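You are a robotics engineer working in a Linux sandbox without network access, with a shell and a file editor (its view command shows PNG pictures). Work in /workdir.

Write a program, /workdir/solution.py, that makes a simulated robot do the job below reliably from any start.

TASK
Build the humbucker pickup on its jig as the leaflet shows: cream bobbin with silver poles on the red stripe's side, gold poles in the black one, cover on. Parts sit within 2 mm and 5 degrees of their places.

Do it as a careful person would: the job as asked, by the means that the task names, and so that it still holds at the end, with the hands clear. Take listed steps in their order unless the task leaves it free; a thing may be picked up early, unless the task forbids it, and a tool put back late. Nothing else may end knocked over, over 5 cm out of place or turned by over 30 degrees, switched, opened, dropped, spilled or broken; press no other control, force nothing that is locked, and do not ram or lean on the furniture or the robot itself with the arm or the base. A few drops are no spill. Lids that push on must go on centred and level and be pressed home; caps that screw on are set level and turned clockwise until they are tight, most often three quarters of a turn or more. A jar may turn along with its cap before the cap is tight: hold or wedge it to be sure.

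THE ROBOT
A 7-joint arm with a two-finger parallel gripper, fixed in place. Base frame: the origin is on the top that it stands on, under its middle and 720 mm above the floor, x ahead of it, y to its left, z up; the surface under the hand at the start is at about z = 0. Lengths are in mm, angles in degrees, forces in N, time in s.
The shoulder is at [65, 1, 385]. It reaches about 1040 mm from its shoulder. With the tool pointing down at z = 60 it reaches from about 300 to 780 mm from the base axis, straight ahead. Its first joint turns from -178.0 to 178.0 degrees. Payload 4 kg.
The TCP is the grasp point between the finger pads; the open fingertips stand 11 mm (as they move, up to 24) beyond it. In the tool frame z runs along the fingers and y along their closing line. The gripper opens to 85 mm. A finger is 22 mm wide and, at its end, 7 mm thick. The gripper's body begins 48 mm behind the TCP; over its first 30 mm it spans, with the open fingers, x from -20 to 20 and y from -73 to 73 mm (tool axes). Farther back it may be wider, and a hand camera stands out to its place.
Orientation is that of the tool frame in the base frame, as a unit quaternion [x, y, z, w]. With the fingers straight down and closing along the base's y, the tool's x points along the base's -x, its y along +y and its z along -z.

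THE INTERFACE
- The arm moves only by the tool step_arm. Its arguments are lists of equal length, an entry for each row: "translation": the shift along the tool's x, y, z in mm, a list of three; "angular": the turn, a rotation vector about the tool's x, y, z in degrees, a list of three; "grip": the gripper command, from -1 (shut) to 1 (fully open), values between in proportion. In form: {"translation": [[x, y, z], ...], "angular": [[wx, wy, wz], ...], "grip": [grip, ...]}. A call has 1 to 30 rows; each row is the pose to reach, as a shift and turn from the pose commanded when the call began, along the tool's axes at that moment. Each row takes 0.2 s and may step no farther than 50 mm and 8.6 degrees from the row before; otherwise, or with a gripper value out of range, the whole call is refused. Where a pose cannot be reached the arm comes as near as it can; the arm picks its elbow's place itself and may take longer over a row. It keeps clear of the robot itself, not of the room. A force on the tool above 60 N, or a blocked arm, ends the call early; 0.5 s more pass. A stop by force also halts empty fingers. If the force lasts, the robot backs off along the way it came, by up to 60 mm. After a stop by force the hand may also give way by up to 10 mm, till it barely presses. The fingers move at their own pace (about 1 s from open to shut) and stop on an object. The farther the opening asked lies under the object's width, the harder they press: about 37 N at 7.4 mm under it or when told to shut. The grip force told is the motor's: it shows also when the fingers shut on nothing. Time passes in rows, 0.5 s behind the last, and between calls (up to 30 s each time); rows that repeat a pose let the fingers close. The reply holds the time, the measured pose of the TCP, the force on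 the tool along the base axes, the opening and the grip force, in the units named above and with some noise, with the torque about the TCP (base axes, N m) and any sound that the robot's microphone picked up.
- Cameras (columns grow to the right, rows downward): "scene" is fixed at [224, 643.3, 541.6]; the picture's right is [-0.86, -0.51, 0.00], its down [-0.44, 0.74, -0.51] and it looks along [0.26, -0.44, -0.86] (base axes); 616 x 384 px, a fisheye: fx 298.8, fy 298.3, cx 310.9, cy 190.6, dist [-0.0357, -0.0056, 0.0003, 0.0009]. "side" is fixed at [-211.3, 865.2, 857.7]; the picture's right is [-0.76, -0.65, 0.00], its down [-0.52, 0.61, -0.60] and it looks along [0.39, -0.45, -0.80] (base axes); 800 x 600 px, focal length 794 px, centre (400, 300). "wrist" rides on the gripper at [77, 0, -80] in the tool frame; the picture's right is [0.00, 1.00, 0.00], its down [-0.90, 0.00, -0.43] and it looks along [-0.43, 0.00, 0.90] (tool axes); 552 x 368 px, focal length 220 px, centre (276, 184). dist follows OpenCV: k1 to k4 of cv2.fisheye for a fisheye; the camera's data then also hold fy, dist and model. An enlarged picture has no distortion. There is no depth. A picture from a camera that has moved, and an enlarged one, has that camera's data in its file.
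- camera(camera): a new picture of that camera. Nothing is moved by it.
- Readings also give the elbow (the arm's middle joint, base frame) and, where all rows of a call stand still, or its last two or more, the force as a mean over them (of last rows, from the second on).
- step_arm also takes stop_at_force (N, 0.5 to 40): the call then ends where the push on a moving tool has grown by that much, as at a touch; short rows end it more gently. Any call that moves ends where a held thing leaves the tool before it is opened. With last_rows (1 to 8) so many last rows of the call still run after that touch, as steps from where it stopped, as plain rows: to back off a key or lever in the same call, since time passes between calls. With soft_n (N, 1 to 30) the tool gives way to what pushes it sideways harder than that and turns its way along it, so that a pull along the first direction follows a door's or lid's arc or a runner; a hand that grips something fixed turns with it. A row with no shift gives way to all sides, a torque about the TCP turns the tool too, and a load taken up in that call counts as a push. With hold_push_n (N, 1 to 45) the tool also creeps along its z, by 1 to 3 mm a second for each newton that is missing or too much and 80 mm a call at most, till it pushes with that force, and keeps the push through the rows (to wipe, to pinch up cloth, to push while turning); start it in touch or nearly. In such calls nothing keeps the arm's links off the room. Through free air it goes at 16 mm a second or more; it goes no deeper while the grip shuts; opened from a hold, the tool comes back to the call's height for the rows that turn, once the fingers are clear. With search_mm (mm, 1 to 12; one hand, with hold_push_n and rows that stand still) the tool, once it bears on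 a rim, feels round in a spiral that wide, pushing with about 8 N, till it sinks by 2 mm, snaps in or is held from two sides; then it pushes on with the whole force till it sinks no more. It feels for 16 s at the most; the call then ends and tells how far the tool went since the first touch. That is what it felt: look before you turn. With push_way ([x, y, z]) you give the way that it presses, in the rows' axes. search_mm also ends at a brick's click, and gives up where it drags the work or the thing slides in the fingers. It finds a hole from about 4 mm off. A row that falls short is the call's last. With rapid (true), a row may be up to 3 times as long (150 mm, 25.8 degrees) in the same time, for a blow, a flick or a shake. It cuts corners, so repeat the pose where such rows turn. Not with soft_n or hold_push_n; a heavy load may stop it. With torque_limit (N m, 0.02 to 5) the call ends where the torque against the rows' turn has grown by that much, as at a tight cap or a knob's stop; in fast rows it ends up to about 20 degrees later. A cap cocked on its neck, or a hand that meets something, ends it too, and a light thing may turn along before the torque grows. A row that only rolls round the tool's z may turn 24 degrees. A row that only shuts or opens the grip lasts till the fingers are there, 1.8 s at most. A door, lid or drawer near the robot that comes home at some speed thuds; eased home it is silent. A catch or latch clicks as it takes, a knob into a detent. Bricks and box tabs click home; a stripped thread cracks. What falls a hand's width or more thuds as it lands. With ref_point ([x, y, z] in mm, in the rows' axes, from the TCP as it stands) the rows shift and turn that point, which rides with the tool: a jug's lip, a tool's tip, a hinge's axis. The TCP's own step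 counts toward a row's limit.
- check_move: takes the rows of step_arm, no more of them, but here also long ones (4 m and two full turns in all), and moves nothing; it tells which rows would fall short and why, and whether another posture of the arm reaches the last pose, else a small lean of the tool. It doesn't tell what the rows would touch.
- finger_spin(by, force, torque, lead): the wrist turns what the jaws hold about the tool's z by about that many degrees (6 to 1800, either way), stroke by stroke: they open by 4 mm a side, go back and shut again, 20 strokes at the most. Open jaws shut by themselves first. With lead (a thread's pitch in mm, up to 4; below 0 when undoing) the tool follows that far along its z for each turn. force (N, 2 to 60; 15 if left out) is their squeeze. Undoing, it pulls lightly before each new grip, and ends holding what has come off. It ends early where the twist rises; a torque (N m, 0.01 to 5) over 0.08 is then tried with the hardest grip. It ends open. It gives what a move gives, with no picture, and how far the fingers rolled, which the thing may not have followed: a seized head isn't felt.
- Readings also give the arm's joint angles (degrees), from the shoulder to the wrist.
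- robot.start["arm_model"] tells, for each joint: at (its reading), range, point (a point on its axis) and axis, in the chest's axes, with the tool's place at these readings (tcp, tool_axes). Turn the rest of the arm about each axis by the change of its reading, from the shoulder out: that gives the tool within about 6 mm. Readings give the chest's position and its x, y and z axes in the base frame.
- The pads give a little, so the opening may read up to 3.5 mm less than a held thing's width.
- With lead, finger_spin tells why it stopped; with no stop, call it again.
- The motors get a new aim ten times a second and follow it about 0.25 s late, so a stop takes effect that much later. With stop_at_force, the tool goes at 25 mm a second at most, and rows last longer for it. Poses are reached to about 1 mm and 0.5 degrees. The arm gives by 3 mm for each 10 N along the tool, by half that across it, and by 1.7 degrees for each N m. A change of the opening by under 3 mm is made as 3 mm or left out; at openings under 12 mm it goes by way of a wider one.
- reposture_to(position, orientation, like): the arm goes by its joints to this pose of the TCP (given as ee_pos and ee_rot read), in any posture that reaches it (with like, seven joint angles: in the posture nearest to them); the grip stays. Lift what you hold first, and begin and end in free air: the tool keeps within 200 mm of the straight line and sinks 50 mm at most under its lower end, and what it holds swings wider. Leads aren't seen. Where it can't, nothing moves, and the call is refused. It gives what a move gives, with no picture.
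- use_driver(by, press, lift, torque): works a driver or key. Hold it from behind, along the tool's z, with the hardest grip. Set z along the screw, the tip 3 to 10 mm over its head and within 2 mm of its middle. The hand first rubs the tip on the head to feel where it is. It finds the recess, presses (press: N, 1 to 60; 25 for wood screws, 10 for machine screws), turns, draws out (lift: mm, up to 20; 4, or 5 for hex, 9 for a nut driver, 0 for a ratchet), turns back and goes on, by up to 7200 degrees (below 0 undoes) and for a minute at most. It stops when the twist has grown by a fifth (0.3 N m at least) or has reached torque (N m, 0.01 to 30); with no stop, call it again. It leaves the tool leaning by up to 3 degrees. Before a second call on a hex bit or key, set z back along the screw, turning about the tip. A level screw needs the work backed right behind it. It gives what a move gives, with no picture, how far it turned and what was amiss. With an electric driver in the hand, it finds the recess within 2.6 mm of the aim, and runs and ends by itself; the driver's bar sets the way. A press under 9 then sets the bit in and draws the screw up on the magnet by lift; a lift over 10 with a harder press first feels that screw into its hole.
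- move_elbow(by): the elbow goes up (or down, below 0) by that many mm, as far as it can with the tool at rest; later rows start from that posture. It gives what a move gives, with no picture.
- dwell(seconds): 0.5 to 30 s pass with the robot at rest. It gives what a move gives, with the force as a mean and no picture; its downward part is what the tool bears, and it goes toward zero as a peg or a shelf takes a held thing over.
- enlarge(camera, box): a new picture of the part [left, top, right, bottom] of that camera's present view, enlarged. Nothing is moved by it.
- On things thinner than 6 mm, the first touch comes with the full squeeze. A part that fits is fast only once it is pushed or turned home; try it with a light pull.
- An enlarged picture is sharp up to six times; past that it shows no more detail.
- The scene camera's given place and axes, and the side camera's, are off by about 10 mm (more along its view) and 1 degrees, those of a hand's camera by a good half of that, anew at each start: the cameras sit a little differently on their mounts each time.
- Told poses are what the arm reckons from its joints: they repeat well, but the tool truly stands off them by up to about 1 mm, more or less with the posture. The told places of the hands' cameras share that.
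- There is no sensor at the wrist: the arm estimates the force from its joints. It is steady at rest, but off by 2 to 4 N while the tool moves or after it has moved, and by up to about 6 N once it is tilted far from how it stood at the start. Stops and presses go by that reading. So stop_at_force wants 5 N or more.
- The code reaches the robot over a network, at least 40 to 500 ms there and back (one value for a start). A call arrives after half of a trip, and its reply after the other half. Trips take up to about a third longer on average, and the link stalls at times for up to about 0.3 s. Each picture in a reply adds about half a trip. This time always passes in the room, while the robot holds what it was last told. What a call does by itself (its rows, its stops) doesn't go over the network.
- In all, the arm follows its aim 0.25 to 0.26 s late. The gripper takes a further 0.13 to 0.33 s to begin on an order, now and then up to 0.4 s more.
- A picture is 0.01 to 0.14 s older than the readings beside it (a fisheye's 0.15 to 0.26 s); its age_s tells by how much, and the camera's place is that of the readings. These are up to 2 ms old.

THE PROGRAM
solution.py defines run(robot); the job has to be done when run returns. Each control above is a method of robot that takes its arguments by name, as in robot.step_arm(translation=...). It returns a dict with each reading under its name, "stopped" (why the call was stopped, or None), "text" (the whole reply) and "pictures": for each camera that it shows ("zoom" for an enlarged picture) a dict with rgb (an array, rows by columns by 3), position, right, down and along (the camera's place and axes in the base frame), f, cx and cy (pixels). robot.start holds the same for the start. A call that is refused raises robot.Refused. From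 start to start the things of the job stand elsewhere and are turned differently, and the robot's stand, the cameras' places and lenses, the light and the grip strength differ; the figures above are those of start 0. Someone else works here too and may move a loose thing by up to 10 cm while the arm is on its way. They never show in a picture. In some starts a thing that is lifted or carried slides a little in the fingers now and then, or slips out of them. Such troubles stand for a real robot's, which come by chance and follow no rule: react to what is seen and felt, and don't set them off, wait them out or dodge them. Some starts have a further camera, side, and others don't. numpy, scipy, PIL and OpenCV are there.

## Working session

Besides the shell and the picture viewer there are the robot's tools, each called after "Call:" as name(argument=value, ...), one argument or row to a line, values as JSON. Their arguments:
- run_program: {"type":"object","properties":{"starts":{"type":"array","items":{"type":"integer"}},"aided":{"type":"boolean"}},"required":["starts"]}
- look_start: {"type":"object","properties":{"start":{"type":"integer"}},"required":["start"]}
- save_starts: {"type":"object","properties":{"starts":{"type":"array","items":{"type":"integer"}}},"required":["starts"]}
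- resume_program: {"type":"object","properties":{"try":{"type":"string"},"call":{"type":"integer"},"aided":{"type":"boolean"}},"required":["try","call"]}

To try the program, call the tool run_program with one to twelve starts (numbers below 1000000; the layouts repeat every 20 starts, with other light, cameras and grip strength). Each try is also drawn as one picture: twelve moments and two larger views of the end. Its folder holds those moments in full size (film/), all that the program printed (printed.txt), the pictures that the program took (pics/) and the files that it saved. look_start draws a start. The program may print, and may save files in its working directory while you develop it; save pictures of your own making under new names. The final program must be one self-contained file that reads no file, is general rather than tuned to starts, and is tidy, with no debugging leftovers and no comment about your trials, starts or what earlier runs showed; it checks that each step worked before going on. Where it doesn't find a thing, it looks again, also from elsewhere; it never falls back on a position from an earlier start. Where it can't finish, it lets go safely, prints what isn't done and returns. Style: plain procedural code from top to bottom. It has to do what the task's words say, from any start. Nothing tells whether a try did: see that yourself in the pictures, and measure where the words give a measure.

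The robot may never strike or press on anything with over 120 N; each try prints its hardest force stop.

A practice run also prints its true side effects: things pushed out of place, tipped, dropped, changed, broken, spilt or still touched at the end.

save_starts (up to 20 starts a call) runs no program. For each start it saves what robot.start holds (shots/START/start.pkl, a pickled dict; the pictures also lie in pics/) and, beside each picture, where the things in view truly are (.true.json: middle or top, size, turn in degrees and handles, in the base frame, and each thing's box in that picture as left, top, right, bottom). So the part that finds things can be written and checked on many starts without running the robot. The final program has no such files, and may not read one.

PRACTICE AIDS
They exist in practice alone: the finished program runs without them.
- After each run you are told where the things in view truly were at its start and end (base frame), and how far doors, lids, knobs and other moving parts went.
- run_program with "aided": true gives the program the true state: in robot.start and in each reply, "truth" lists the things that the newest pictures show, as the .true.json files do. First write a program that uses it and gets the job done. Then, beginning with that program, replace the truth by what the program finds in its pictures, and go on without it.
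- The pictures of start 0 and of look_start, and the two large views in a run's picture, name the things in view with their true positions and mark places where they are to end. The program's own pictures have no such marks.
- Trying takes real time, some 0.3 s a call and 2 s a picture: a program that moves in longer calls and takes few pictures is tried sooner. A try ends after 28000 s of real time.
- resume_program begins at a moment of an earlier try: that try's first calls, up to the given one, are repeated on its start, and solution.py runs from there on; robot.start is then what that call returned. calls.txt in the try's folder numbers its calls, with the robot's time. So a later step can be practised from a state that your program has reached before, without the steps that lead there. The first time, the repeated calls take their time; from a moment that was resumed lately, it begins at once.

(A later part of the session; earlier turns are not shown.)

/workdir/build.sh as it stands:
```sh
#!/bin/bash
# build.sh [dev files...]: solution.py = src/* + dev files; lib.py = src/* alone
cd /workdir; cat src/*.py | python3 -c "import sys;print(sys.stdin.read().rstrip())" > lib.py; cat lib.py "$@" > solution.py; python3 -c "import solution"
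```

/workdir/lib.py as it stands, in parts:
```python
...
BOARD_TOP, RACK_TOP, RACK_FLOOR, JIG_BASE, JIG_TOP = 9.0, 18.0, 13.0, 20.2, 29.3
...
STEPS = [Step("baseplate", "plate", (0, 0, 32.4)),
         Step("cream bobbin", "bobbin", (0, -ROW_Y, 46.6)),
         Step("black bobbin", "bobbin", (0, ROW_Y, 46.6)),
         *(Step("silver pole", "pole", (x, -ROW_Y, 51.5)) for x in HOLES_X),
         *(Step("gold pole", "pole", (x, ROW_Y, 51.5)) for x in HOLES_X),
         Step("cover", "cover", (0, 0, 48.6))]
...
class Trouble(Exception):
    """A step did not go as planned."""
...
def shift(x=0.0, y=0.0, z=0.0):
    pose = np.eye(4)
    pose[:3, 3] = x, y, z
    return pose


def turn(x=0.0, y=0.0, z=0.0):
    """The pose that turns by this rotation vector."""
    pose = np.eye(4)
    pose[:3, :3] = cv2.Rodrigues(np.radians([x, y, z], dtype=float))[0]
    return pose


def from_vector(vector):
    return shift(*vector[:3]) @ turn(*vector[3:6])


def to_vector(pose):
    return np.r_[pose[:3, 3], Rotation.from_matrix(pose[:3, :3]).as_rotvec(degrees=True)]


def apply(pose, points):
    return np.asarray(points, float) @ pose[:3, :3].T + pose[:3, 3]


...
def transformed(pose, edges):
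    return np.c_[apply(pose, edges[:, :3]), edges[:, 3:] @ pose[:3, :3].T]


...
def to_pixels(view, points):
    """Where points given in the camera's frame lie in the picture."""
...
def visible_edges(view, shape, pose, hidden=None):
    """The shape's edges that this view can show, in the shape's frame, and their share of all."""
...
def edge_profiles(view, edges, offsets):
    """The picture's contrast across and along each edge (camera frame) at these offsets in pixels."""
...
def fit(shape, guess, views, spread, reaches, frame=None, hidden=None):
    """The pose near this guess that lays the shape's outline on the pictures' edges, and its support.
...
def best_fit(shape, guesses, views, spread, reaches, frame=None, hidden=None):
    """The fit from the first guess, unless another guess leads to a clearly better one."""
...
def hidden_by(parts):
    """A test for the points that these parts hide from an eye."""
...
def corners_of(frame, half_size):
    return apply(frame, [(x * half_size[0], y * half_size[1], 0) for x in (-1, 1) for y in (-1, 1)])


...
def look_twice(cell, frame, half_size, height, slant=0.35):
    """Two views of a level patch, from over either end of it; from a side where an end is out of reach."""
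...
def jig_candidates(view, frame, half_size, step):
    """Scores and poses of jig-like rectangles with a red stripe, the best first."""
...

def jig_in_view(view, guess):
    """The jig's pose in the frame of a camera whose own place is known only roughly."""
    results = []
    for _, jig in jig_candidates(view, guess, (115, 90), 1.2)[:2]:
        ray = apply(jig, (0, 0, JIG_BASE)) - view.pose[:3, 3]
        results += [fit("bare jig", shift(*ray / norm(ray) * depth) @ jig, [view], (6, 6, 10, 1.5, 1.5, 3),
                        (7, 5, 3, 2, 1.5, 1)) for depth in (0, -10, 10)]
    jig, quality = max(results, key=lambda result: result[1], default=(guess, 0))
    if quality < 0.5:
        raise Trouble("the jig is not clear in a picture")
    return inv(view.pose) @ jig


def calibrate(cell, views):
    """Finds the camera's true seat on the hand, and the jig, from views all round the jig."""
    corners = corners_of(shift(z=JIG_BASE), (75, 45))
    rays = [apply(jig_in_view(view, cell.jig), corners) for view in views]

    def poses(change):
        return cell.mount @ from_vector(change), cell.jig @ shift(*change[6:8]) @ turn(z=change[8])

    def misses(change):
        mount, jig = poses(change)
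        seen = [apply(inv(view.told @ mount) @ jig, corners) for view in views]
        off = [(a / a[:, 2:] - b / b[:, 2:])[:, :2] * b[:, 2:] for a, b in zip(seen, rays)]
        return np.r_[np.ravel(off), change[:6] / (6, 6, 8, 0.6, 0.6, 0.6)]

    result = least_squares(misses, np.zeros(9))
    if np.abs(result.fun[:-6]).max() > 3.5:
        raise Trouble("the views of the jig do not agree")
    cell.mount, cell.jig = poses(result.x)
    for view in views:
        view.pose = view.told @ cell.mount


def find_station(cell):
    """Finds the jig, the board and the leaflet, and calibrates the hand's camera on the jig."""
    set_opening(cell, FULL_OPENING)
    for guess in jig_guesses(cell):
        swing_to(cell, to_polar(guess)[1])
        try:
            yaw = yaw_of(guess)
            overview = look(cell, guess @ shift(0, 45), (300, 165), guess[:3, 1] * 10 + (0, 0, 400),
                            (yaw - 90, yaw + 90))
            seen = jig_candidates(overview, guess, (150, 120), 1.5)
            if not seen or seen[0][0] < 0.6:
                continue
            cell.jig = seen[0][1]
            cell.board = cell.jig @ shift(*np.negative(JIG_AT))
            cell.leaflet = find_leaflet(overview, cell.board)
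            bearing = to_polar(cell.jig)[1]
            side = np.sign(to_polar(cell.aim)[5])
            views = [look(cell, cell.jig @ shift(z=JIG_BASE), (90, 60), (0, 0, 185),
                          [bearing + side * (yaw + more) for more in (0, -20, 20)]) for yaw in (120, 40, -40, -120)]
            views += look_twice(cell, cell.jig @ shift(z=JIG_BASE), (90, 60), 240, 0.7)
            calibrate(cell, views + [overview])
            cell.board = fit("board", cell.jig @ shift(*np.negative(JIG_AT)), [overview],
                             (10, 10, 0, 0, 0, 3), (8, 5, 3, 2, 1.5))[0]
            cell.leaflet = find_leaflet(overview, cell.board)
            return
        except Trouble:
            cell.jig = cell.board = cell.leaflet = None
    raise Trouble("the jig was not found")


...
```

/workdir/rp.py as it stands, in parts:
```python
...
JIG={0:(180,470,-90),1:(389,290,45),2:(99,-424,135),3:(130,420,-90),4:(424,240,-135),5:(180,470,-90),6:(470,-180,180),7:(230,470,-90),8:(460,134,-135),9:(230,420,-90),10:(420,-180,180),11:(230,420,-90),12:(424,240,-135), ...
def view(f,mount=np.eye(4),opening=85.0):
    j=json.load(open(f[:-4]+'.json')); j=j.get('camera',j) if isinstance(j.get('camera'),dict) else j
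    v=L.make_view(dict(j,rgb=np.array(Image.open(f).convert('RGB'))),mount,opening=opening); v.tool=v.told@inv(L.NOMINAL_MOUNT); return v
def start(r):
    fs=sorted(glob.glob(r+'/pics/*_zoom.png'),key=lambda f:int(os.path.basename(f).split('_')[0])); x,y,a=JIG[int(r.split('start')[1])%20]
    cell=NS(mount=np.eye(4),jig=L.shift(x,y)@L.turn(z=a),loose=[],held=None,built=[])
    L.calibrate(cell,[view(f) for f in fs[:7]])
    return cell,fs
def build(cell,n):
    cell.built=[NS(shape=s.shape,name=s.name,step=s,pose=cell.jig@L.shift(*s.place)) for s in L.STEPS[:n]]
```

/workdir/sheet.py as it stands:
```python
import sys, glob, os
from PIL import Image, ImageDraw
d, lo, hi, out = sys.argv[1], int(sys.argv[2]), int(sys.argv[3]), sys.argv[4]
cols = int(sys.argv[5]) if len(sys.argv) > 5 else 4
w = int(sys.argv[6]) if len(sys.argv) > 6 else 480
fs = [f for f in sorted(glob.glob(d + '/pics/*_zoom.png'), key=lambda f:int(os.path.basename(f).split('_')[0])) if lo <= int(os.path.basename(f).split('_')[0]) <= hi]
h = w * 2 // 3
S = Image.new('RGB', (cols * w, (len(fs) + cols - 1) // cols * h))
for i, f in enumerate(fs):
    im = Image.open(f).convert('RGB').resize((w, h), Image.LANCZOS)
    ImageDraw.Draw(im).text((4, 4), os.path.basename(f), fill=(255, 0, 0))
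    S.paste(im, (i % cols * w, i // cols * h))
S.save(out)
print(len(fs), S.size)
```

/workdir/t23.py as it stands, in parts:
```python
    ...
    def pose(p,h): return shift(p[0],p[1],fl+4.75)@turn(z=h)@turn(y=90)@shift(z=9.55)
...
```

View /workdir/runs/043_start1117/film.png

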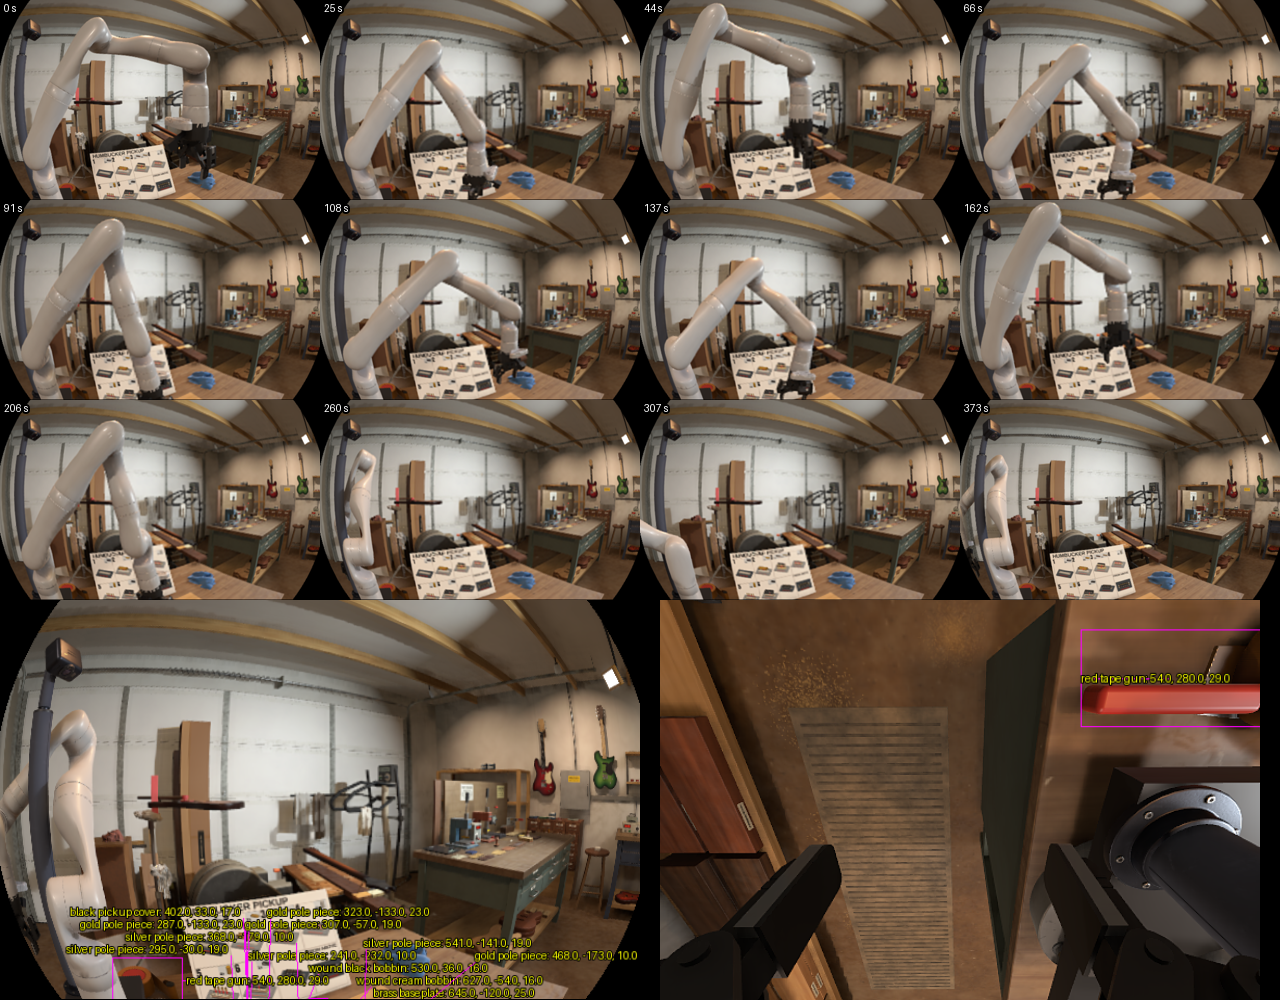

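```bash
cd /workdir && python3 sheet.py runs/043_start1117 0 66 out.png 4 450; cat rp.py; cat src/3_vision.py | sed -n 1,175p
```

```text
14 (1800, 1200)
import sys,glob,json,os,numpy as np
import lib as L
from PIL import Image
from types import SimpleNamespace as NS
from numpy.linalg import inv,norm
np.set_printoptions(precision=2,suppress=True,linewidth=220,floatmode='fixed',sign=' ')
JIG={0:(180,470,-90),1:(389,290,45),2:(99,-424,135),3:(130,420,-90),4:(424,240,-135),5:(180,470,-90),6:(470,-180,180),7:(230,470,-90),8:(460,134,-135),9:(230,420,-90),10:(420,-180,180),11:(230,420,-90),12:(424,240,-135),13:(480,-70,0),14:(205,-389,135),15:(99,-424,135),16:(180,470,-90),17:(480,-70,0),18:(230,470,-90),19:(134,-389,135)}
def view(f,mount=np.eye(4),opening=85.0):
    j=json.load(open(f[:-4]+'.json')); j=j.get('camera',j) if isinstance(j.get('camera'),dict) else j
    v=L.make_view(dict(j,rgb=np.array(Image.open(f).convert('RGB'))),mount,opening=opening); v.tool=v.told@inv(L.NOMINAL_MOUNT); return v
def start(r):
    fs=sorted(glob.glob(r+'/pics/*_zoom.png'),key=lambda f:int(os.path.basename(f).split('_')[0])); x,y,a=JIG[int(r.split('start')[1])%20]
    cell=NS(mount=np.eye(4),jig=L.shift(x,y)@L.turn(z=a),loose=[],held=None,built=[])
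    L.calibrate(cell,[view(f) for f in fs[:7]])
    return cell,fs
def build(cell,n):
    cell.built=[NS(shape=s.shape,name=s.name,step=s,pose=cell.jig@L.shift(*s.place)) for s in L.STEPS[:n]]
# ---------------------------------------------------------------- pictures

def make_view(picture, mount=np.eye(4), tool=None, opening=None):
    """A picture with its camera's pose; mount corrects the told pose, tool places the fingers."""
    told = shift(*picture["position"])
    axes = np.array([picture["right"], picture["down"], picture["along"]], float).T
    told[:3, :3] = Rotation.from_matrix(axes).as_matrix()
    rgb = np.asarray(picture["rgb"], np.float32)
    logs = np.log(cv2.GaussianBlur(rgb, (0, 0), 0.8) + 25)
    mixing = np.array([[0.33, 0.33, 0.33], [0.7, 0, -0.7], [-0.6, 1.2, -0.6]], np.float32)
    return SimpleNamespace(
        rgb=rgb, tones=logs @ mixing.T, told=told, pose=told @ mount, tool=tool, opening=opening,
        focal=np.array([picture["f"], picture.get("fy", picture["f"])]),
        centre=np.array([picture["cx"], picture["cy"]]) - 0.5,
        fisheye=picture["dist"] if picture.get("model") == "fisheye" else None)


def to_pixels(view, points):
    """Where points given in the camera's frame lie in the picture."""
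    flat = points[..., :2] / np.maximum(points[..., 2:], 1.0)
    if view.fisheye is not None:
        radius = np.maximum(norm(flat, axis=-1, keepdims=True), 1e-9)
        angle = np.arctan(radius)
        flat = flat / radius * angle * np.polyval([*view.fisheye[::-1], 1], angle ** 2)
    return view.centre + view.focal * flat


def sample(image, pixels, border=cv2.BORDER_REPLICATE):
    grid = np.clip(pixels, -1e4, 1e4).astype(np.float32).reshape(len(pixels), -1, 2)
    values = cv2.remap(image, grid, None, cv2.INTER_LINEAR, borderMode=border)
    return values.reshape(*pixels.shape[:-1], -1)


def tip_reach(opening):
    """How far the fingertips stand beyond the TCP."""
    return float(np.interp(opening, [10, 21, 46, 65, 85], [24.2, 24.0, 21.5, 17.7, 11.0]))


@lru_cache
def finger_boxes(opening):
    """The fingers and the gripper's body, as pairs of corners in the tool's frame."""
    tip, y = tip_reach(opening), opening / 2
    one = [((-11, y, tip - 38), (11, y + 7, tip)),
           ((-11, y + 7, tip - 38), (11, y + 13, tip - 13)),
           ((-14, y, tip - 62), (14, y + 30, tip - 36))]
    other = [((low[0], -high[1], low[2]), (high[0], -low[1], high[2])) for low, high in one]
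    return np.array(one + other + [((-20, -52 - y / 2, -80), (20, 52 + y / 2, -42))], float)


def in_sight(view, points):
    """Which of these points (base frame) lie in the picture and are not hidden by the hand."""
    pixels = to_pixels(view, apply(inv(view.pose), points))
    seen = ((pixels > 3) & (pixels < np.array(view.rgb.shape[1::-1]) - 4)).all(-1)
    if view.tool is not None:
        into = inv(view.tool)
        eye, boxes = apply(into, view.pose[:3, 3]), finger_boxes(view.opening)
        rays = apply(into, points)[..., None, :] - eye + 1e-9
        a, b = (boxes[:, 0] - 0.7 - eye) / rays, (boxes[:, 1] + 0.7 - eye) / rays
        seen &= (np.maximum(np.minimum(a, b).max(-1), 0) > np.minimum(np.maximum(a, b).min(-1), 1)).all(-1)
    return seen


def colour_at(view, points):
    """The median colour of those of the points that are in sight, or None."""
    points = points[in_sight(view, points)]
    if len(points) < 3:
        return None
    return np.median(sample(view.rgb, to_pixels(view, apply(inv(view.pose), points))), axis=0)


# ---------------------------------------------------------------- fitting an outline

def visible_edges(view, shape, pose, hidden=None):
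    """The shape's edges that this view can show, in the shape's frame, and their share of all."""
    eye = apply(inv(pose), view.pose[:3, 3])
    edges = outline(shape, eye)
    rays = edges[:, :3] - eye
    endwise = np.abs((rays * edges[:, 3:]).sum(1)) / norm(rays, axis=1) > 0.97
    points = apply(pose, edges[:, :3])
    keep = in_sight(view, points) & ~endwise
    if hidden is not None:
        keep &= ~hidden(view.pose[:3, 3], points)
    return edges[keep], keep.mean()


def edge_profiles(view, edges, offsets):
    """The picture's contrast across and along each edge (camera frame) at these offsets in pixels."""
    pixels = to_pixels(view, edges[:, :3])
    along = to_pixels(view, edges[:, :3] + 0.01 * edges[:, 3:]) - pixels
    along /= np.maximum(norm(along, axis=1, keepdims=True), 1e-9)
    across = along[:, ::-1] * [1, -1]
    grid = pixels[:, None] + offsets[:, None] * across[:, None]

    def tones(sideways, lengthways):
        return sample(view.tones, grid + (sideways * across + lengthways * along)[:, None])

    a, b, c, d = tones(0.8, 1), tones(0.8, -1), tones(-0.8, 1), tones(-0.8, -1)
    return pixels, across, norm(a + b - c - d, axis=2) / 2, 0.8 * norm(a + c - b - d, axis=2) / 2


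def nearest_edges(view, edges, reach):
    """For each edge sample: the likeliest picture edge within reach, its normal and a weight."""
    span = max(1.5, reach * view.focal[0] / np.median(edges[:, 2]))
    offsets = np.linspace(-span, span, 2 * int(min(np.ceil(span * 1.5), 20)) + 1)
    pixels, across, crosswise, lengthwise = edge_profiles(view, edges, offsets)
    contrast = np.maximum(crosswise - lengthwise, 0)
    before, here, after = contrast[:, :-2], contrast[:, 1:-1], contrast[:, 2:]
    merit = np.sqrt(here) * (here >= before) * (here >= after) * np.exp(-(offsets[1:-1] / span) ** 2)
    best = np.arange(len(edges)), merit.argmax(1)
    bend = np.minimum(before[best] - 2 * here[best] + after[best], -1e-6)
    fraction = np.clip((before[best] - after[best]) / (2 * bend), -0.5, 0.5)
    found = offsets[1:-1][best[1]] + fraction * (offsets[1] - offsets[0])
    weight = here[best] ** 2 / (here[best] ** 2 + 0.03 ** 2) * (merit[best] > 0)
    return pixels + found[:, None] * across, across, weight


def support(shape, pose, views, hidden=None):
    """How well the pictures bear out the outline, in all its directions: 0 for chance, 1 at best."""
    scores = []
    for view in views:
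        edges, share = visible_edges(view, shape, pose, hidden)
        if share < 0.35:
            continue
        edges = transformed(inv(view.pose) @ pose, edges)
        slack = max(0.7, 0.25 * view.focal[0] / np.median(edges[:, 2]))
        _, across, *contrasts = edge_profiles(view, edges, np.array([-slack, 0, slack]))
        crosswise, lengthwise = np.square(contrasts).mean(2)
        agreement = (crosswise - lengthwise) / (crosswise + lengthwise + 0.04 ** 2)
        parallel = np.abs(across @ across.T) > 0.8
        scores.append((agreement.mean() + (parallel @ agreement / np.maximum(parallel.sum(1), 1)).min()) / 2)
    return float(np.mean(scores)) if scores else 0.0


def fit(shape, guess, views, spread, reaches, frame=None, hidden=None):
    """The pose near this guess that lays the shape's outline on the pictures' edges, and its support.

    spread holds the expected shifts along and turns about the axes of frame (the guess's own);
    reaches tells, round by round, how far from the outline an edge is looked for."""
    frame = guess if frame is None else frame
    local = inv(frame) @ guess
    steps = np.diag(spread)[np.array(spread) > 0]
    change = np.zeros(len(steps))
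    for reach in reaches:
        poses = np.array([frame @ from_vector(nudged @ steps) @ local
                          for nudged in [change, *(change + 0.01 * np.eye(len(steps)))]])
        errors, slopes, weights = [], [], []
        for view in views:
            edges, _ = visible_edges(view, shape, poses[0], hidden)
            if len(edges) < 8:
                continue
            seen_at = inv(view.pose) @ poses
            targets, across, weight = nearest_edges(view, transformed(seen_at[0], edges), reach)
            points = edges[:, :3] @ seen_at[:, :3, :3].transpose(0, 2, 1) + seen_at[:, None, :3, 3]
            misses = ((to_pixels(view, points) - targets) * across).sum(2) * points[0, :, 2] / view.focal[0]
            errors.append(misses[0])
            slopes.append((misses[1:] - misses[0]).T / 0.01)
            weights.append(weight)
        if not errors:
            break
        errors, slopes, weights = np.concatenate(errors), np.vstack(slopes), np.concatenate(weights)
        step = np.zeros(len(steps))
        for width in (reach, 0.7 * reach, 0.5 * reach, 0.5 * reach):
            trust = weights / (1 + ((errors + slopes @ step) / width) ** 2) ** 2 / (0.3 + 0.5 * reach) ** 2
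            step = -np.linalg.solve(slopes.T @ (trust[:, None] * slopes) + np.eye(len(steps)),
                                    slopes.T @ (trust * errors) + change)
        change = change + step
    pose = frame @ from_vector(change @ steps) @ local
    return pose, support(shape, pose, views, hidden)


def best_fit(shape, guesses, views, spread, reaches, frame=None, hidden=None):
    """The fit from the first guess, unless another guess leads to a clearly better one."""
    best = fit(shape, guesses[0], views, spread, reaches, frame, hidden)
    to_beat = best[1] + 0.12
    for guess in guesses[1:]:
```

View /workdir/out.png

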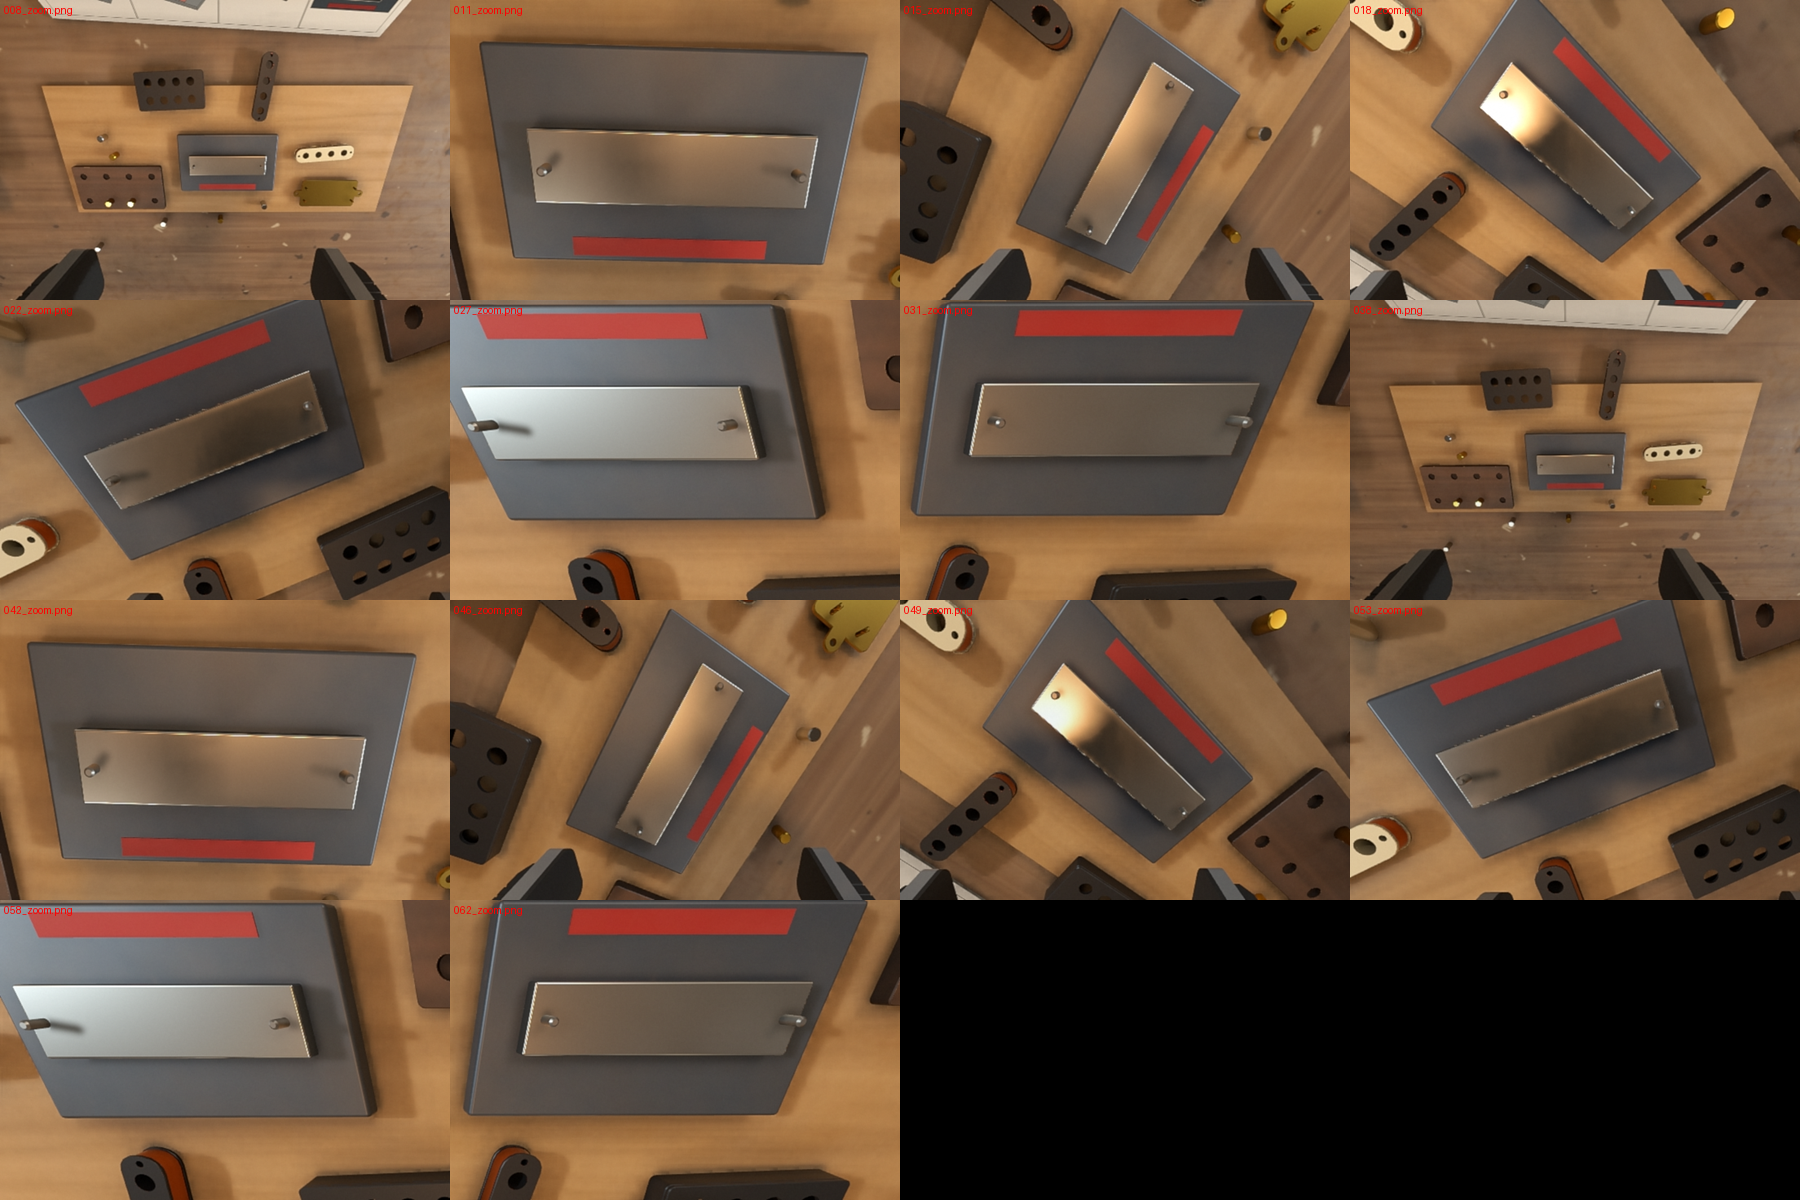

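```bash
cd /workdir && cat > t50.py <<'EOF'
from rp import *
r=sys.argv[1]
fs=sorted(glob.glob(r+'/pics/*_zoom.png'),key=lambda f:int(os.path.basename(f).split('_')[0])); x,y,a=JIG[int(r.split('start')[1])%20]
true=L.shift(x,y)@L.turn(z=a)
for k in (0,7):
    vs=[view(f) for f in fs[k:k+7]]
    seen=L.jig_candidates(vs[0],true,(150,120),1.5); print('overview',seen[0][0],L.to_vector(inv(true)@seen[0][1]))
    guess=seen[0][1]
    for v,f in zip(vs,fs[k:]):
        c=L.jig_candidates(v,guess,(115,90),1.2)
        print(os.path.basename(f),[(round(s,2),L.to_vector(inv(true)@j)[[0,1,5]]) for s,j in c[:2]],end=' ')
        try: print(L.to_vector(inv(true)@v.pose@L.jig_in_view(v,guess)))
        except L.Trouble as t: print(t)
    cell=NS(mount=np.eye(4),jig=guess)
    try: L.calibrate(cell,vs[1:]+vs[:1]); print(L.to_vector(cell.mount),L.to_vector(inv(true)@cell.jig))
    except L.Trouble as t: print(t)
EOF
python3 t50.py runs/043_start1117; grep -h "^station" runs/0*/log.txt | sed 's/.*mount//' | cut -c1-50 | tr -d '[]|' | awk '{print $1,$2,$3,$4,$5,$6}' | sort -u | python3 -c "
import sys,numpy as np
a=np.array([[float(x) for x in l.split()] for l in sys.stdin if len(l.split())==6]); np.set_printoptions(precision=2,suppress=True); print(len(a)); print(a.mean(0)); print(a.std(0)); print(a.min(0)); print(a.max(0))"
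```

```text
overview 1.1414454281330109 [-7.50  9.00  0.00  0.00  0.00  0.00]
008_zoom.png [(np.float64(1.1), array([-7.50,  9.00,  0.00])), (np.float64(0.94), array([-0.30,  7.80,  0.00]))] [-8.09 10.84  6.87 -1.57 -1.35  0.89]
011_zoom.png [(np.float64(0.9), array([-14.70,   7.80,   0.00])), (np.float64(0.89), array([-1.50,  7.80,  0.00]))] [-7.77 11.63 12.68 -1.10  0.40  0.24]
015_zoom.png [(np.float64(0.93), array([  9.30,  10.20,   0.00])), (np.float64(0.89), array([-3.90, 10.20,  0.00]))] [ 4.03 12.98 13.25 -0.20 -0.03  0.33]
018_zoom.png [(np.float64(0.87), array([17.70, -5.40,  0.00])), (np.float64(0.85), array([ 6.90, -5.40,  0.00]))] [14.24 -4.89 12.13 -0.02 -0.26  0.23]
022_zoom.png [(np.float64(0.89), array([  2.10, -15.00,   0.00])), (np.float64(0.88), array([ 12.90, -15.00,   0.00]))] [  6.09 -15.51  11.30  -0.94   0.22   0.31]
027_zoom.png [] the jig is not clear in a picture
031_zoom.png [(np.float64(0.8), array([  3.30, -12.60,   0.00])), (np.float64(0.78), array([ -5.10, -12.60,   0.00]))] [  6.77 -13.93  11.65  -0.39  -0.33   0.19]
the jig is not clear in a picture
overview 1.1357734203338623 [-7.50  9.00  0.00  0.00  0.00  0.00]
038_zoom.png [(np.float64(1.09), array([-7.50,  9.00,  0.00])), (np.float64(0.92), array([-18.30,   9.00,   0.00]))] [-8.20 11.66  9.07 -2.29 -0.93  0.56]
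042_zoom.png [(np.float64(0.89), array([-14.70,   7.80,   0.00])), (np.float64(0.89), array([-1.50,  7.80,  0.00]))] [-7.88 11.68 12.68 -1.12  0.45  0.22]
046_zoom.png [(np.float64(0.93), array([  9.30,  10.20,   0.00])), (np.float64(0.88), array([-5.10, 10.20,  0.00]))] [ 4.00 12.98 13.26 -0.21 -0.09  0.31]
049_zoom.png [(np.float64(0.87), array([17.70, -5.40,  0.00])), (np.float64(0.85), array([ 5.70, -5.40,  0.00]))] [14.12 -4.76 12.26 -0.00 -0.27  0.22]
053_zoom.png [(np.float64(0.89), array([  2.10, -15.00,   0.00])), (np.float64(0.87), array([ 12.90, -15.00,   0.00]))] [  6.19 -15.44  11.34  -0.92   0.22   0.32]
058_zoom.png [] the jig is not clear in a picture
062_zoom.png [(np.float64(0.79), array([  2.10, -12.60,   0.00])), (np.float64(0.76), array([ -5.10, -11.40,   0.00]))] [  6.85 -13.84  11.50  -0.37  -0.35   0.15]
the jig is not clear in a picture
133
[-0.54  0.44 -0.66  0.04  0.01 -0.03]
[3.37 3.6  6.99 0.35 0.4  0.38]
[-10.09  -8.07 -15.97  -1.15  -0.8   -0.94]
[ 7.52  8.85 16.43  0.99  1.1   1.03]
```

```bash
cd /workdir && python3 - <<'EOF'
p='/workdir/src/6_station.py'; s=open(p).read()
old=s[s.index('def jig_in_view'):s.index('def find_station')]
new='''def jig_in_view(view, guess):
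    """The jig's pose in the frame of a camera whose own place is known only roughly; None if unclear."""
    results = []
    for _, jig in jig_candidates(view, guess, (115, 90), 1.2)[:2]:
        ray = apply(jig, (0, 0, JIG_BASE)) - view.pose[:3, 3]
        results += [fit("bare jig", shift(*ray / norm(ray) * depth) @ jig, [view], (6, 6, 10, 1.5, 1.5, 3),
                        (7, 5, 3, 2, 1.5, 1)) for depth in (0, -12, 12)]
    jig, quality = max(results, key=lambda result: result[1], default=(guess, 0))
    return inv(view.pose) @ jig if quality > 0.5 else None


def calibrate(cell, views):
    """Finds the camera's true seat on the hand, and the jig, from those views of the jig that agree."""
    corners = corners_of(shift(z=JIG_BASE), (75, 45))
    jigs = [jig_in_view(view, cell.jig) for view in views]
    sightings = [(view, apply(jig, corners)) for view, jig in zip(views, jigs) if jig is not None]

    def poses(change):
        return from_vector(change), cell.jig @ shift(*change[6:8]) @ turn(z=change[8])

    def misses(change):
        mount, jig = poses(change)
        pairs = [(apply(inv(view.told @ mount) @ jig, corners), seen) for view, seen in sightings]
        off = [(a / a[:, 2:] - b / b[:, 2:])[:, :2] * b[:, 2:] for a, b in pairs]
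        return np.r_[np.ravel(off), change[:6] / (6, 6, 8, 0.6, 0.6, 0.6)]

    while len(sightings) >= len(views) - 2:
        result = least_squares(misses, np.zeros(9))
        worst = np.abs(result.fun[:-6]).reshape(len(sightings), -1).max(1)
        if worst.max() < 3.5:
            cell.mount, cell.jig = poses(result.x)
            for view in views:
                view.pose = view.told @ cell.mount
            return
        sightings.pop(worst.argmax())
    raise Trouble("the views of the jig do not agree")


'''
s=s.replace(old,new)
old='''            views += look_twice(cell, cell.jig @ shift(z=JIG_BASE), (90, 60), 240, 0.7)
            calibrate(cell, views + [overview])
'''
new='''            calibrate(cell, views + [overview])
            views += look_twice(cell, cell.jig @ shift(z=JIG_BASE), (90, 60), 240, 0.7)
            calibrate(cell, views + [overview])
'''
assert old in s; s=s.replace(old,new)
open(p,'w').write(s)
EOF
cp lib.py lib_old.py; ./build.sh
cat > t51.py <<'EOF'
# old vs new calibration on recorded first seven views; also the 5-view first stage
from rp import *
import lib_old as O, time
from multiprocessing import Pool
def one(r):
    fs=sorted(glob.glob(r+'/pics/*_zoom.png'),key=lambda f:int(os.path.basename(f).split('_')[0])); x,y,a=JIG[int(r.split('start')[1])%20]
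    true=L.shift(x,y)@L.turn(z=a)
    def go(M,stages):
        vs=[view(f) for f in fs[:7]]
        seen=M.jig_candidates(vs[0],true,(150,120),1.5)
        if not seen: return [None]*len(stages)
        cell=NS(mount=np.eye(4),jig=seen[0][1]); out=[]
        for n in stages:
            try: M.calibrate(cell,vs[1:n]+vs[:1]); out.append(np.r_[L.to_vector(cell.mount),L.to_vector(inv(true)@cell.jig)[[0,1,5]]])
            except M.Trouble as t: out.append(None)
        return out
    (o,),(a,b)=go(O,[7]),go(L,[5,7])
    d=lambda u,v:'  none' if u is None or v is None else f'{np.abs(u-v)[:3].max():.2f}mm {np.abs(u-v)[3:6].max():.2f}deg jig {np.abs(u-v)[6:8].max():.2f}'
    return f"{r[5:]:14} new {b[:6] if b is not None else None} | vs old {d(o,b)} | stage1 vs 2 {d(a,b)}"
with Pool(2) as p:
    for l in p.imap(one,sorted(glob.glob('runs/043_*')+glob.glob('runs/038_*'))): print(l)
EOF
time OMP_NUM_THREADS=1 python3 t51.py
```

```text
038_start903   new [ 0.40 -0.09  7.69 -0.35  0.38  0.27] | vs old 0.03mm 0.02deg jig 0.02 | stage1 vs 2 0.55mm 0.15deg jig 0.18
038_start906   new [-0.70  1.43 -7.53 -0.29  0.04 -0.04] | vs old 0.03mm 0.01deg jig 0.00 | stage1 vs 2 0.55mm 0.24deg jig 0.11
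038_start909   new [ -4.10  -1.14 -10.51   0.31   0.03   0.03] | vs old 0.01mm 0.00deg jig 0.00 | stage1 vs 2 0.52mm 0.12deg jig 0.06
038_start911   new [-0.95 -0.00  5.18  0.08 -0.06 -0.08] | vs old 0.22mm 0.08deg jig 0.05 | stage1 vs 2 0.63mm 0.19deg jig 0.06
038_start912   new [ 3.76  3.39  3.83  0.15 -0.18 -0.07] | vs old 0.19mm 0.02deg jig 0.12 | stage1 vs 2 0.29mm 0.07deg jig 0.08
038_start915   new [ 0.14  0.86  9.38 -0.29  0.82  0.59] | vs old 0.24mm 0.08deg jig 0.01 | stage1 vs 2 0.50mm 0.18deg jig 0.08
038_start916   new [ 3.32  1.69 -0.82 -0.53  0.10 -0.15] | vs old 0.02mm 0.00deg jig 0.01 | stage1 vs 2 0.53mm 0.09deg jig 0.11
038_start918   new [ 1.75 -1.75 -2.03 -0.34  0.12 -0.30] | vs old 0.01mm 0.00deg jig 0.00 | stage1 vs 2 0.68mm 0.12deg jig 0.10
038_start922   new [ 2.81 -1.14 -2.60 -0.09  0.51 -0.32] | vs old 0.03mm 0.00deg jig 0.02 | stage1 vs 2 0.48mm 0.08deg jig 0.04
038_start925   new [ -8.02  -4.58 -13.61   0.50   0.24   0.15] | vs old 0.03mm 0.01deg jig 0.00 | stage1 vs 2 0.78mm 0.14deg jig 0.10
038_start933   new [ 2.91  6.50  7.45 -0.01  0.05 -0.40] | vs old 0.00mm 0.00deg jig 0.00 | stage1 vs 2 0.42mm 0.21deg jig 0.15
038_start939   new [-0.75 -0.35  7.10  0.05  0.48 -0.36] | vs old 0.01mm 0.00deg jig 0.00 | stage1 vs 2 0.32mm 0.10deg jig 0.08
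043_start1100  new [ 7.14 -0.65  8.09  0.32  0.20  0.28] | vs old 0.16mm 0.04deg jig 0.09 | stage1 vs 2 0.44mm 0.23deg jig 0.13
043_start1101  new [-0.25  0.54 -2.41 -0.44 -0.24  0.16] | vs old 0.02mm 0.01deg jig 0.01 | stage1 vs 2 0.53mm 0.16deg jig 0.21
043_start1104  new [-0.12  2.01 -5.22  0.29  0.12  0.05] | vs old 0.01mm 0.00deg jig 0.00 | stage1 vs 2 0.32mm 0.17deg jig 0.07
043_start1105  new [ 1.03 -1.02 -8.03 -0.45  0.66  0.22] | vs old 0.04mm 0.01deg jig 0.01 | stage1 vs 2 0.64mm 0.45deg jig 0.12
043_start1107  new [10.58  3.55 -2.35 -0.82  0.41 -0.02] | vs old 0.19mm 0.04deg jig 0.16 | stage1 vs 2 0.57mm 0.10deg jig 0.21
043_start1108  new [-0.16 -0.95  0.93  0.10  0.21 -0.24] | vs old 0.21mm 0.09deg jig 0.06 | stage1 vs 2 0.77mm 0.32deg jig 0.16
043_start1109  new [ 0.43  2.47 -4.68 -0.17  0.32  0.49] | vs old 0.17mm 0.03deg jig 0.14 | stage1 vs 2 0.58mm 0.13deg jig 0.12
043_start1110  new [ 1.23  6.88  4.19  0.22  0.53 -0.35] | vs old 0.00mm 0.00deg jig 0.00 | stage1 vs 2 0.34mm 0.37deg jig 0.08
043_start1114  new [-4.16  3.84  1.66 -0.61 -0.85 -0.12] | vs old 0.03mm 0.01deg jig 0.01 | stage1 vs 2 0.49mm 0.25deg jig 0.09
043_start1117  new [ 7.76  5.00 16.58 -0.32 -0.08  0.14] | vs old   none | stage1 vs 2 0.37mm 0.09deg jig 0.05
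043_start1119  new [-2.31  0.16 -0.56  0.38  0.23  0.23] | vs old 0.17mm 0.10deg jig 0.22 | stage1 vs 2 0.79mm 0.10deg jig 0.10
043_start1125  new [ 3.98  3.80  0.94  0.11  0.01 -0.24] | vs old 0.19mm 0.08deg jig 0.04 | stage1 vs 2 0.44mm 0.05deg jig 0.07
real	0m46.277s
user	1m30.204s
sys	0m0.587s
```

```bash
cd /workdir
python3 - <<'EOF'
import glob,os,json
from PIL import Image, ImageDraw
for r,out in (('runs/043_start1100','out.png'),):
    fs=sorted(glob.glob(r+'/pics/*_zoom.png'),key=lambda f:int(os.path.basename(f).split('_')[0]))[17:]
    w,h,cols=165,110,11
    S=Image.new('RGB',(cols*w,(len(fs)+cols-1)//cols*h))
    for i,f in enumerate(fs):
        im=Image.open(f).convert('RGB').resize((w,h),Image.LANCZOS); ImageDraw.Draw(im).text((2,2),os.path.basename(f)[:3],fill=(0,255,0)); S.paste(im,(i%cols*w,i//cols*h))
    S.save(out); print(S.size)
EOF
```

```text
(1815, 880)
```

View /workdir/out.png

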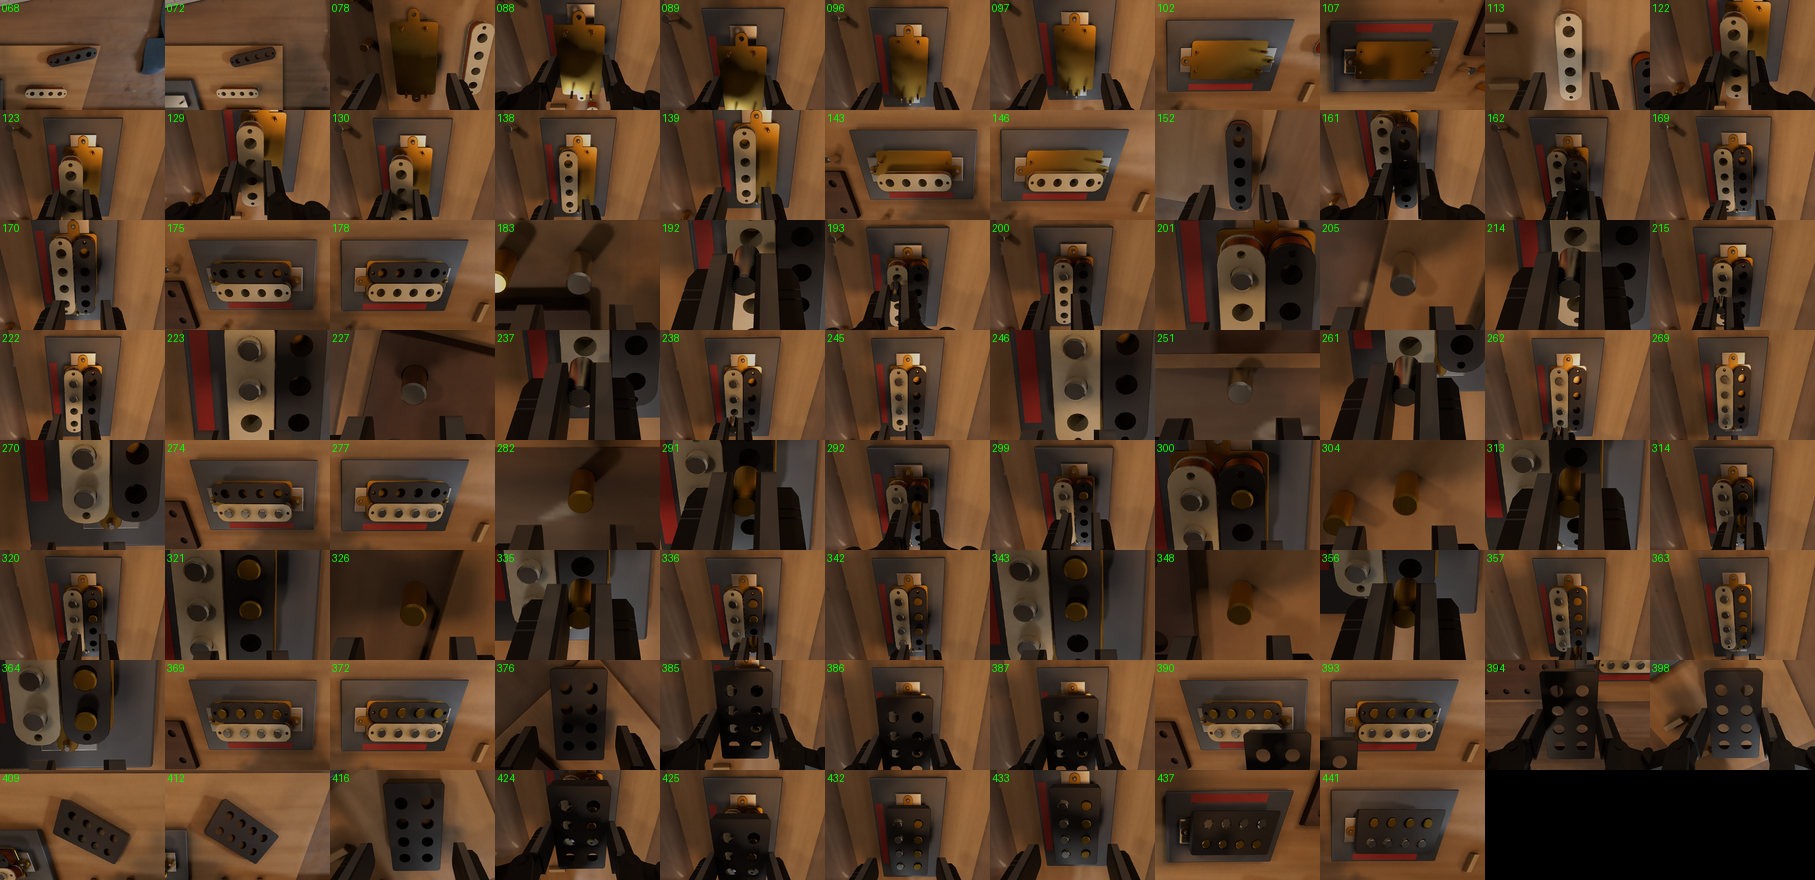

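```bash
cd /workdir && python3 - <<'EOF'
import glob,re
rows=[]
for f in sorted(glob.glob('runs/0[23]*/log.txt')):
    t=open(f).read()
    for m in re.finditer(r'> insert t[\d.]+ (cover|baseplate)(.*?)(lowered|! insert)',t,re.S):
        q=re.findall(r'fit jig #\[\d+\] q([-\d.]+)',m.group(2))
        if q: rows.append((m.group(1),float(q[0]),f[5:-8]))
for k in ('cover','baseplate'):
    r=sorted(x[1:] for x in rows if x[0]==k); print(k,len(r),r[:6],r[len(r)//2])
EOF
cat > t52.py <<'EOF'
from rp import *
r='runs/043_start1100'
cell,fs=start(r); build(cell,11)
for a,b in ((385,386),(385,387),(424,425)):
    v=view(f'{r}/pics/{a}_zoom.png',cell.mount,48.5); w=view(f'{r}/pics/{b}_zoom.png',cell.mount,48.5)
    seat=cell.jig@L.shift(*L.STEPS[-1].place)
    pose,q=L.best_fit('cover',[L.shift(x,y,z)@seat for z in (28,24,32) for x in (0,-4,4) for y in (0,-4,4)],[v],(2,2,2,2,2,1),(2.5,1.5,1,.7,.5))
    cell.held=NS(shape='cover',name='cover',pose=pose)
    hid=L.hidden_by(cell.built+[cell.held])
    e,share=L.visible_edges(w,'jig',cell.jig,hid)
    alone,qq=L.fit('jig',cell.jig,[w],(1,1,1.5,.7,.7,.5),(2,1.5,1,.7),hidden=hid)
    print(b,'cover q',round(q,2),L.to_vector(inv(seat)@pose),'share',round(share,2),'q',round(qq,2),L.to_vector(inv(cell.jig)@alone))
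    e2=L.transformed(inv(w.pose)@alone,e); _,across,*c=L.edge_profiles(w,e2,np.array([-.8,0,.8])); cw,lw=np.square(c).mean(2); ag=(cw-lw)/(cw+lw+.04**2)
    par=np.abs(across@across.T)>.8; g=par@ag/np.maximum(par.sum(1),1); print('   mean',ag.mean(),'worst dir',g.min(),'n',par.sum(1)[g.argmin()],'of',len(e))
    import cv2
    im=np.clip(w.rgb*2,0,255).astype(np.uint8).copy()
    for p,a_ in zip(L.to_pixels(w,e2[:,:3]),ag): cv2.circle(im,tuple(int(x) for x in p.round()),2,(0,255,0) if a_>.4 else (255,0,255),-1)
    if b!=387: Image.fromarray(im).save(f'o{b}.png')
a,b=Image.open('o386.png'),Image.open('o425.png'); S=Image.new('RGB',(a.width*2,a.height)); S.paste(a); S.paste(b,(a.width,0)); S.save('out.png')
EOF
python3 t52.py
```

```text
cover 43 [(0.89, '022_start213'), (0.89, '026_start613'), (0.9, '022_start214'), (0.9, '022_start225'), (0.9, '024_start417'), (0.91, '024_start413')] (0.94, '026_start610')
baseplate 57 [(0.7, '022_start214'), (0.76, '027_start623'), (0.77, '022_start228'), (0.78, '020_start310'), (0.8, '034_start803'), (0.82, '031_start707')] (0.93, '026_start613')
386 cover q 0.71 [-0.20 -1.45 27.66  0.66  0.19 -0.52] share 0.34 q 0.0 [ 0.20 -0.01 -0.64  0.09 -0.12 -0.07]
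   mean 0.95361894 worst dir 0.9506634606255425 n 36 of 56
387 cover q 0.71 [-0.20 -1.45 27.66  0.66  0.19 -0.52] share 0.34 q 0.0 [ 0.20 -0.03 -0.64  0.10 -0.14 -0.08]
   mean 0.95373213 worst dir 0.9505492316351997 n 36 of 56
425 cover q 0.59 [ 0.26 -0.43 27.03  0.55 -0.18 -0.07] share 0.36 q 0.94 [-0.09 -0.34 -0.31  0.09  0.03 -0.01]
   mean 0.9439954 worst dir 0.9419036664460835 n 19 of 59
```

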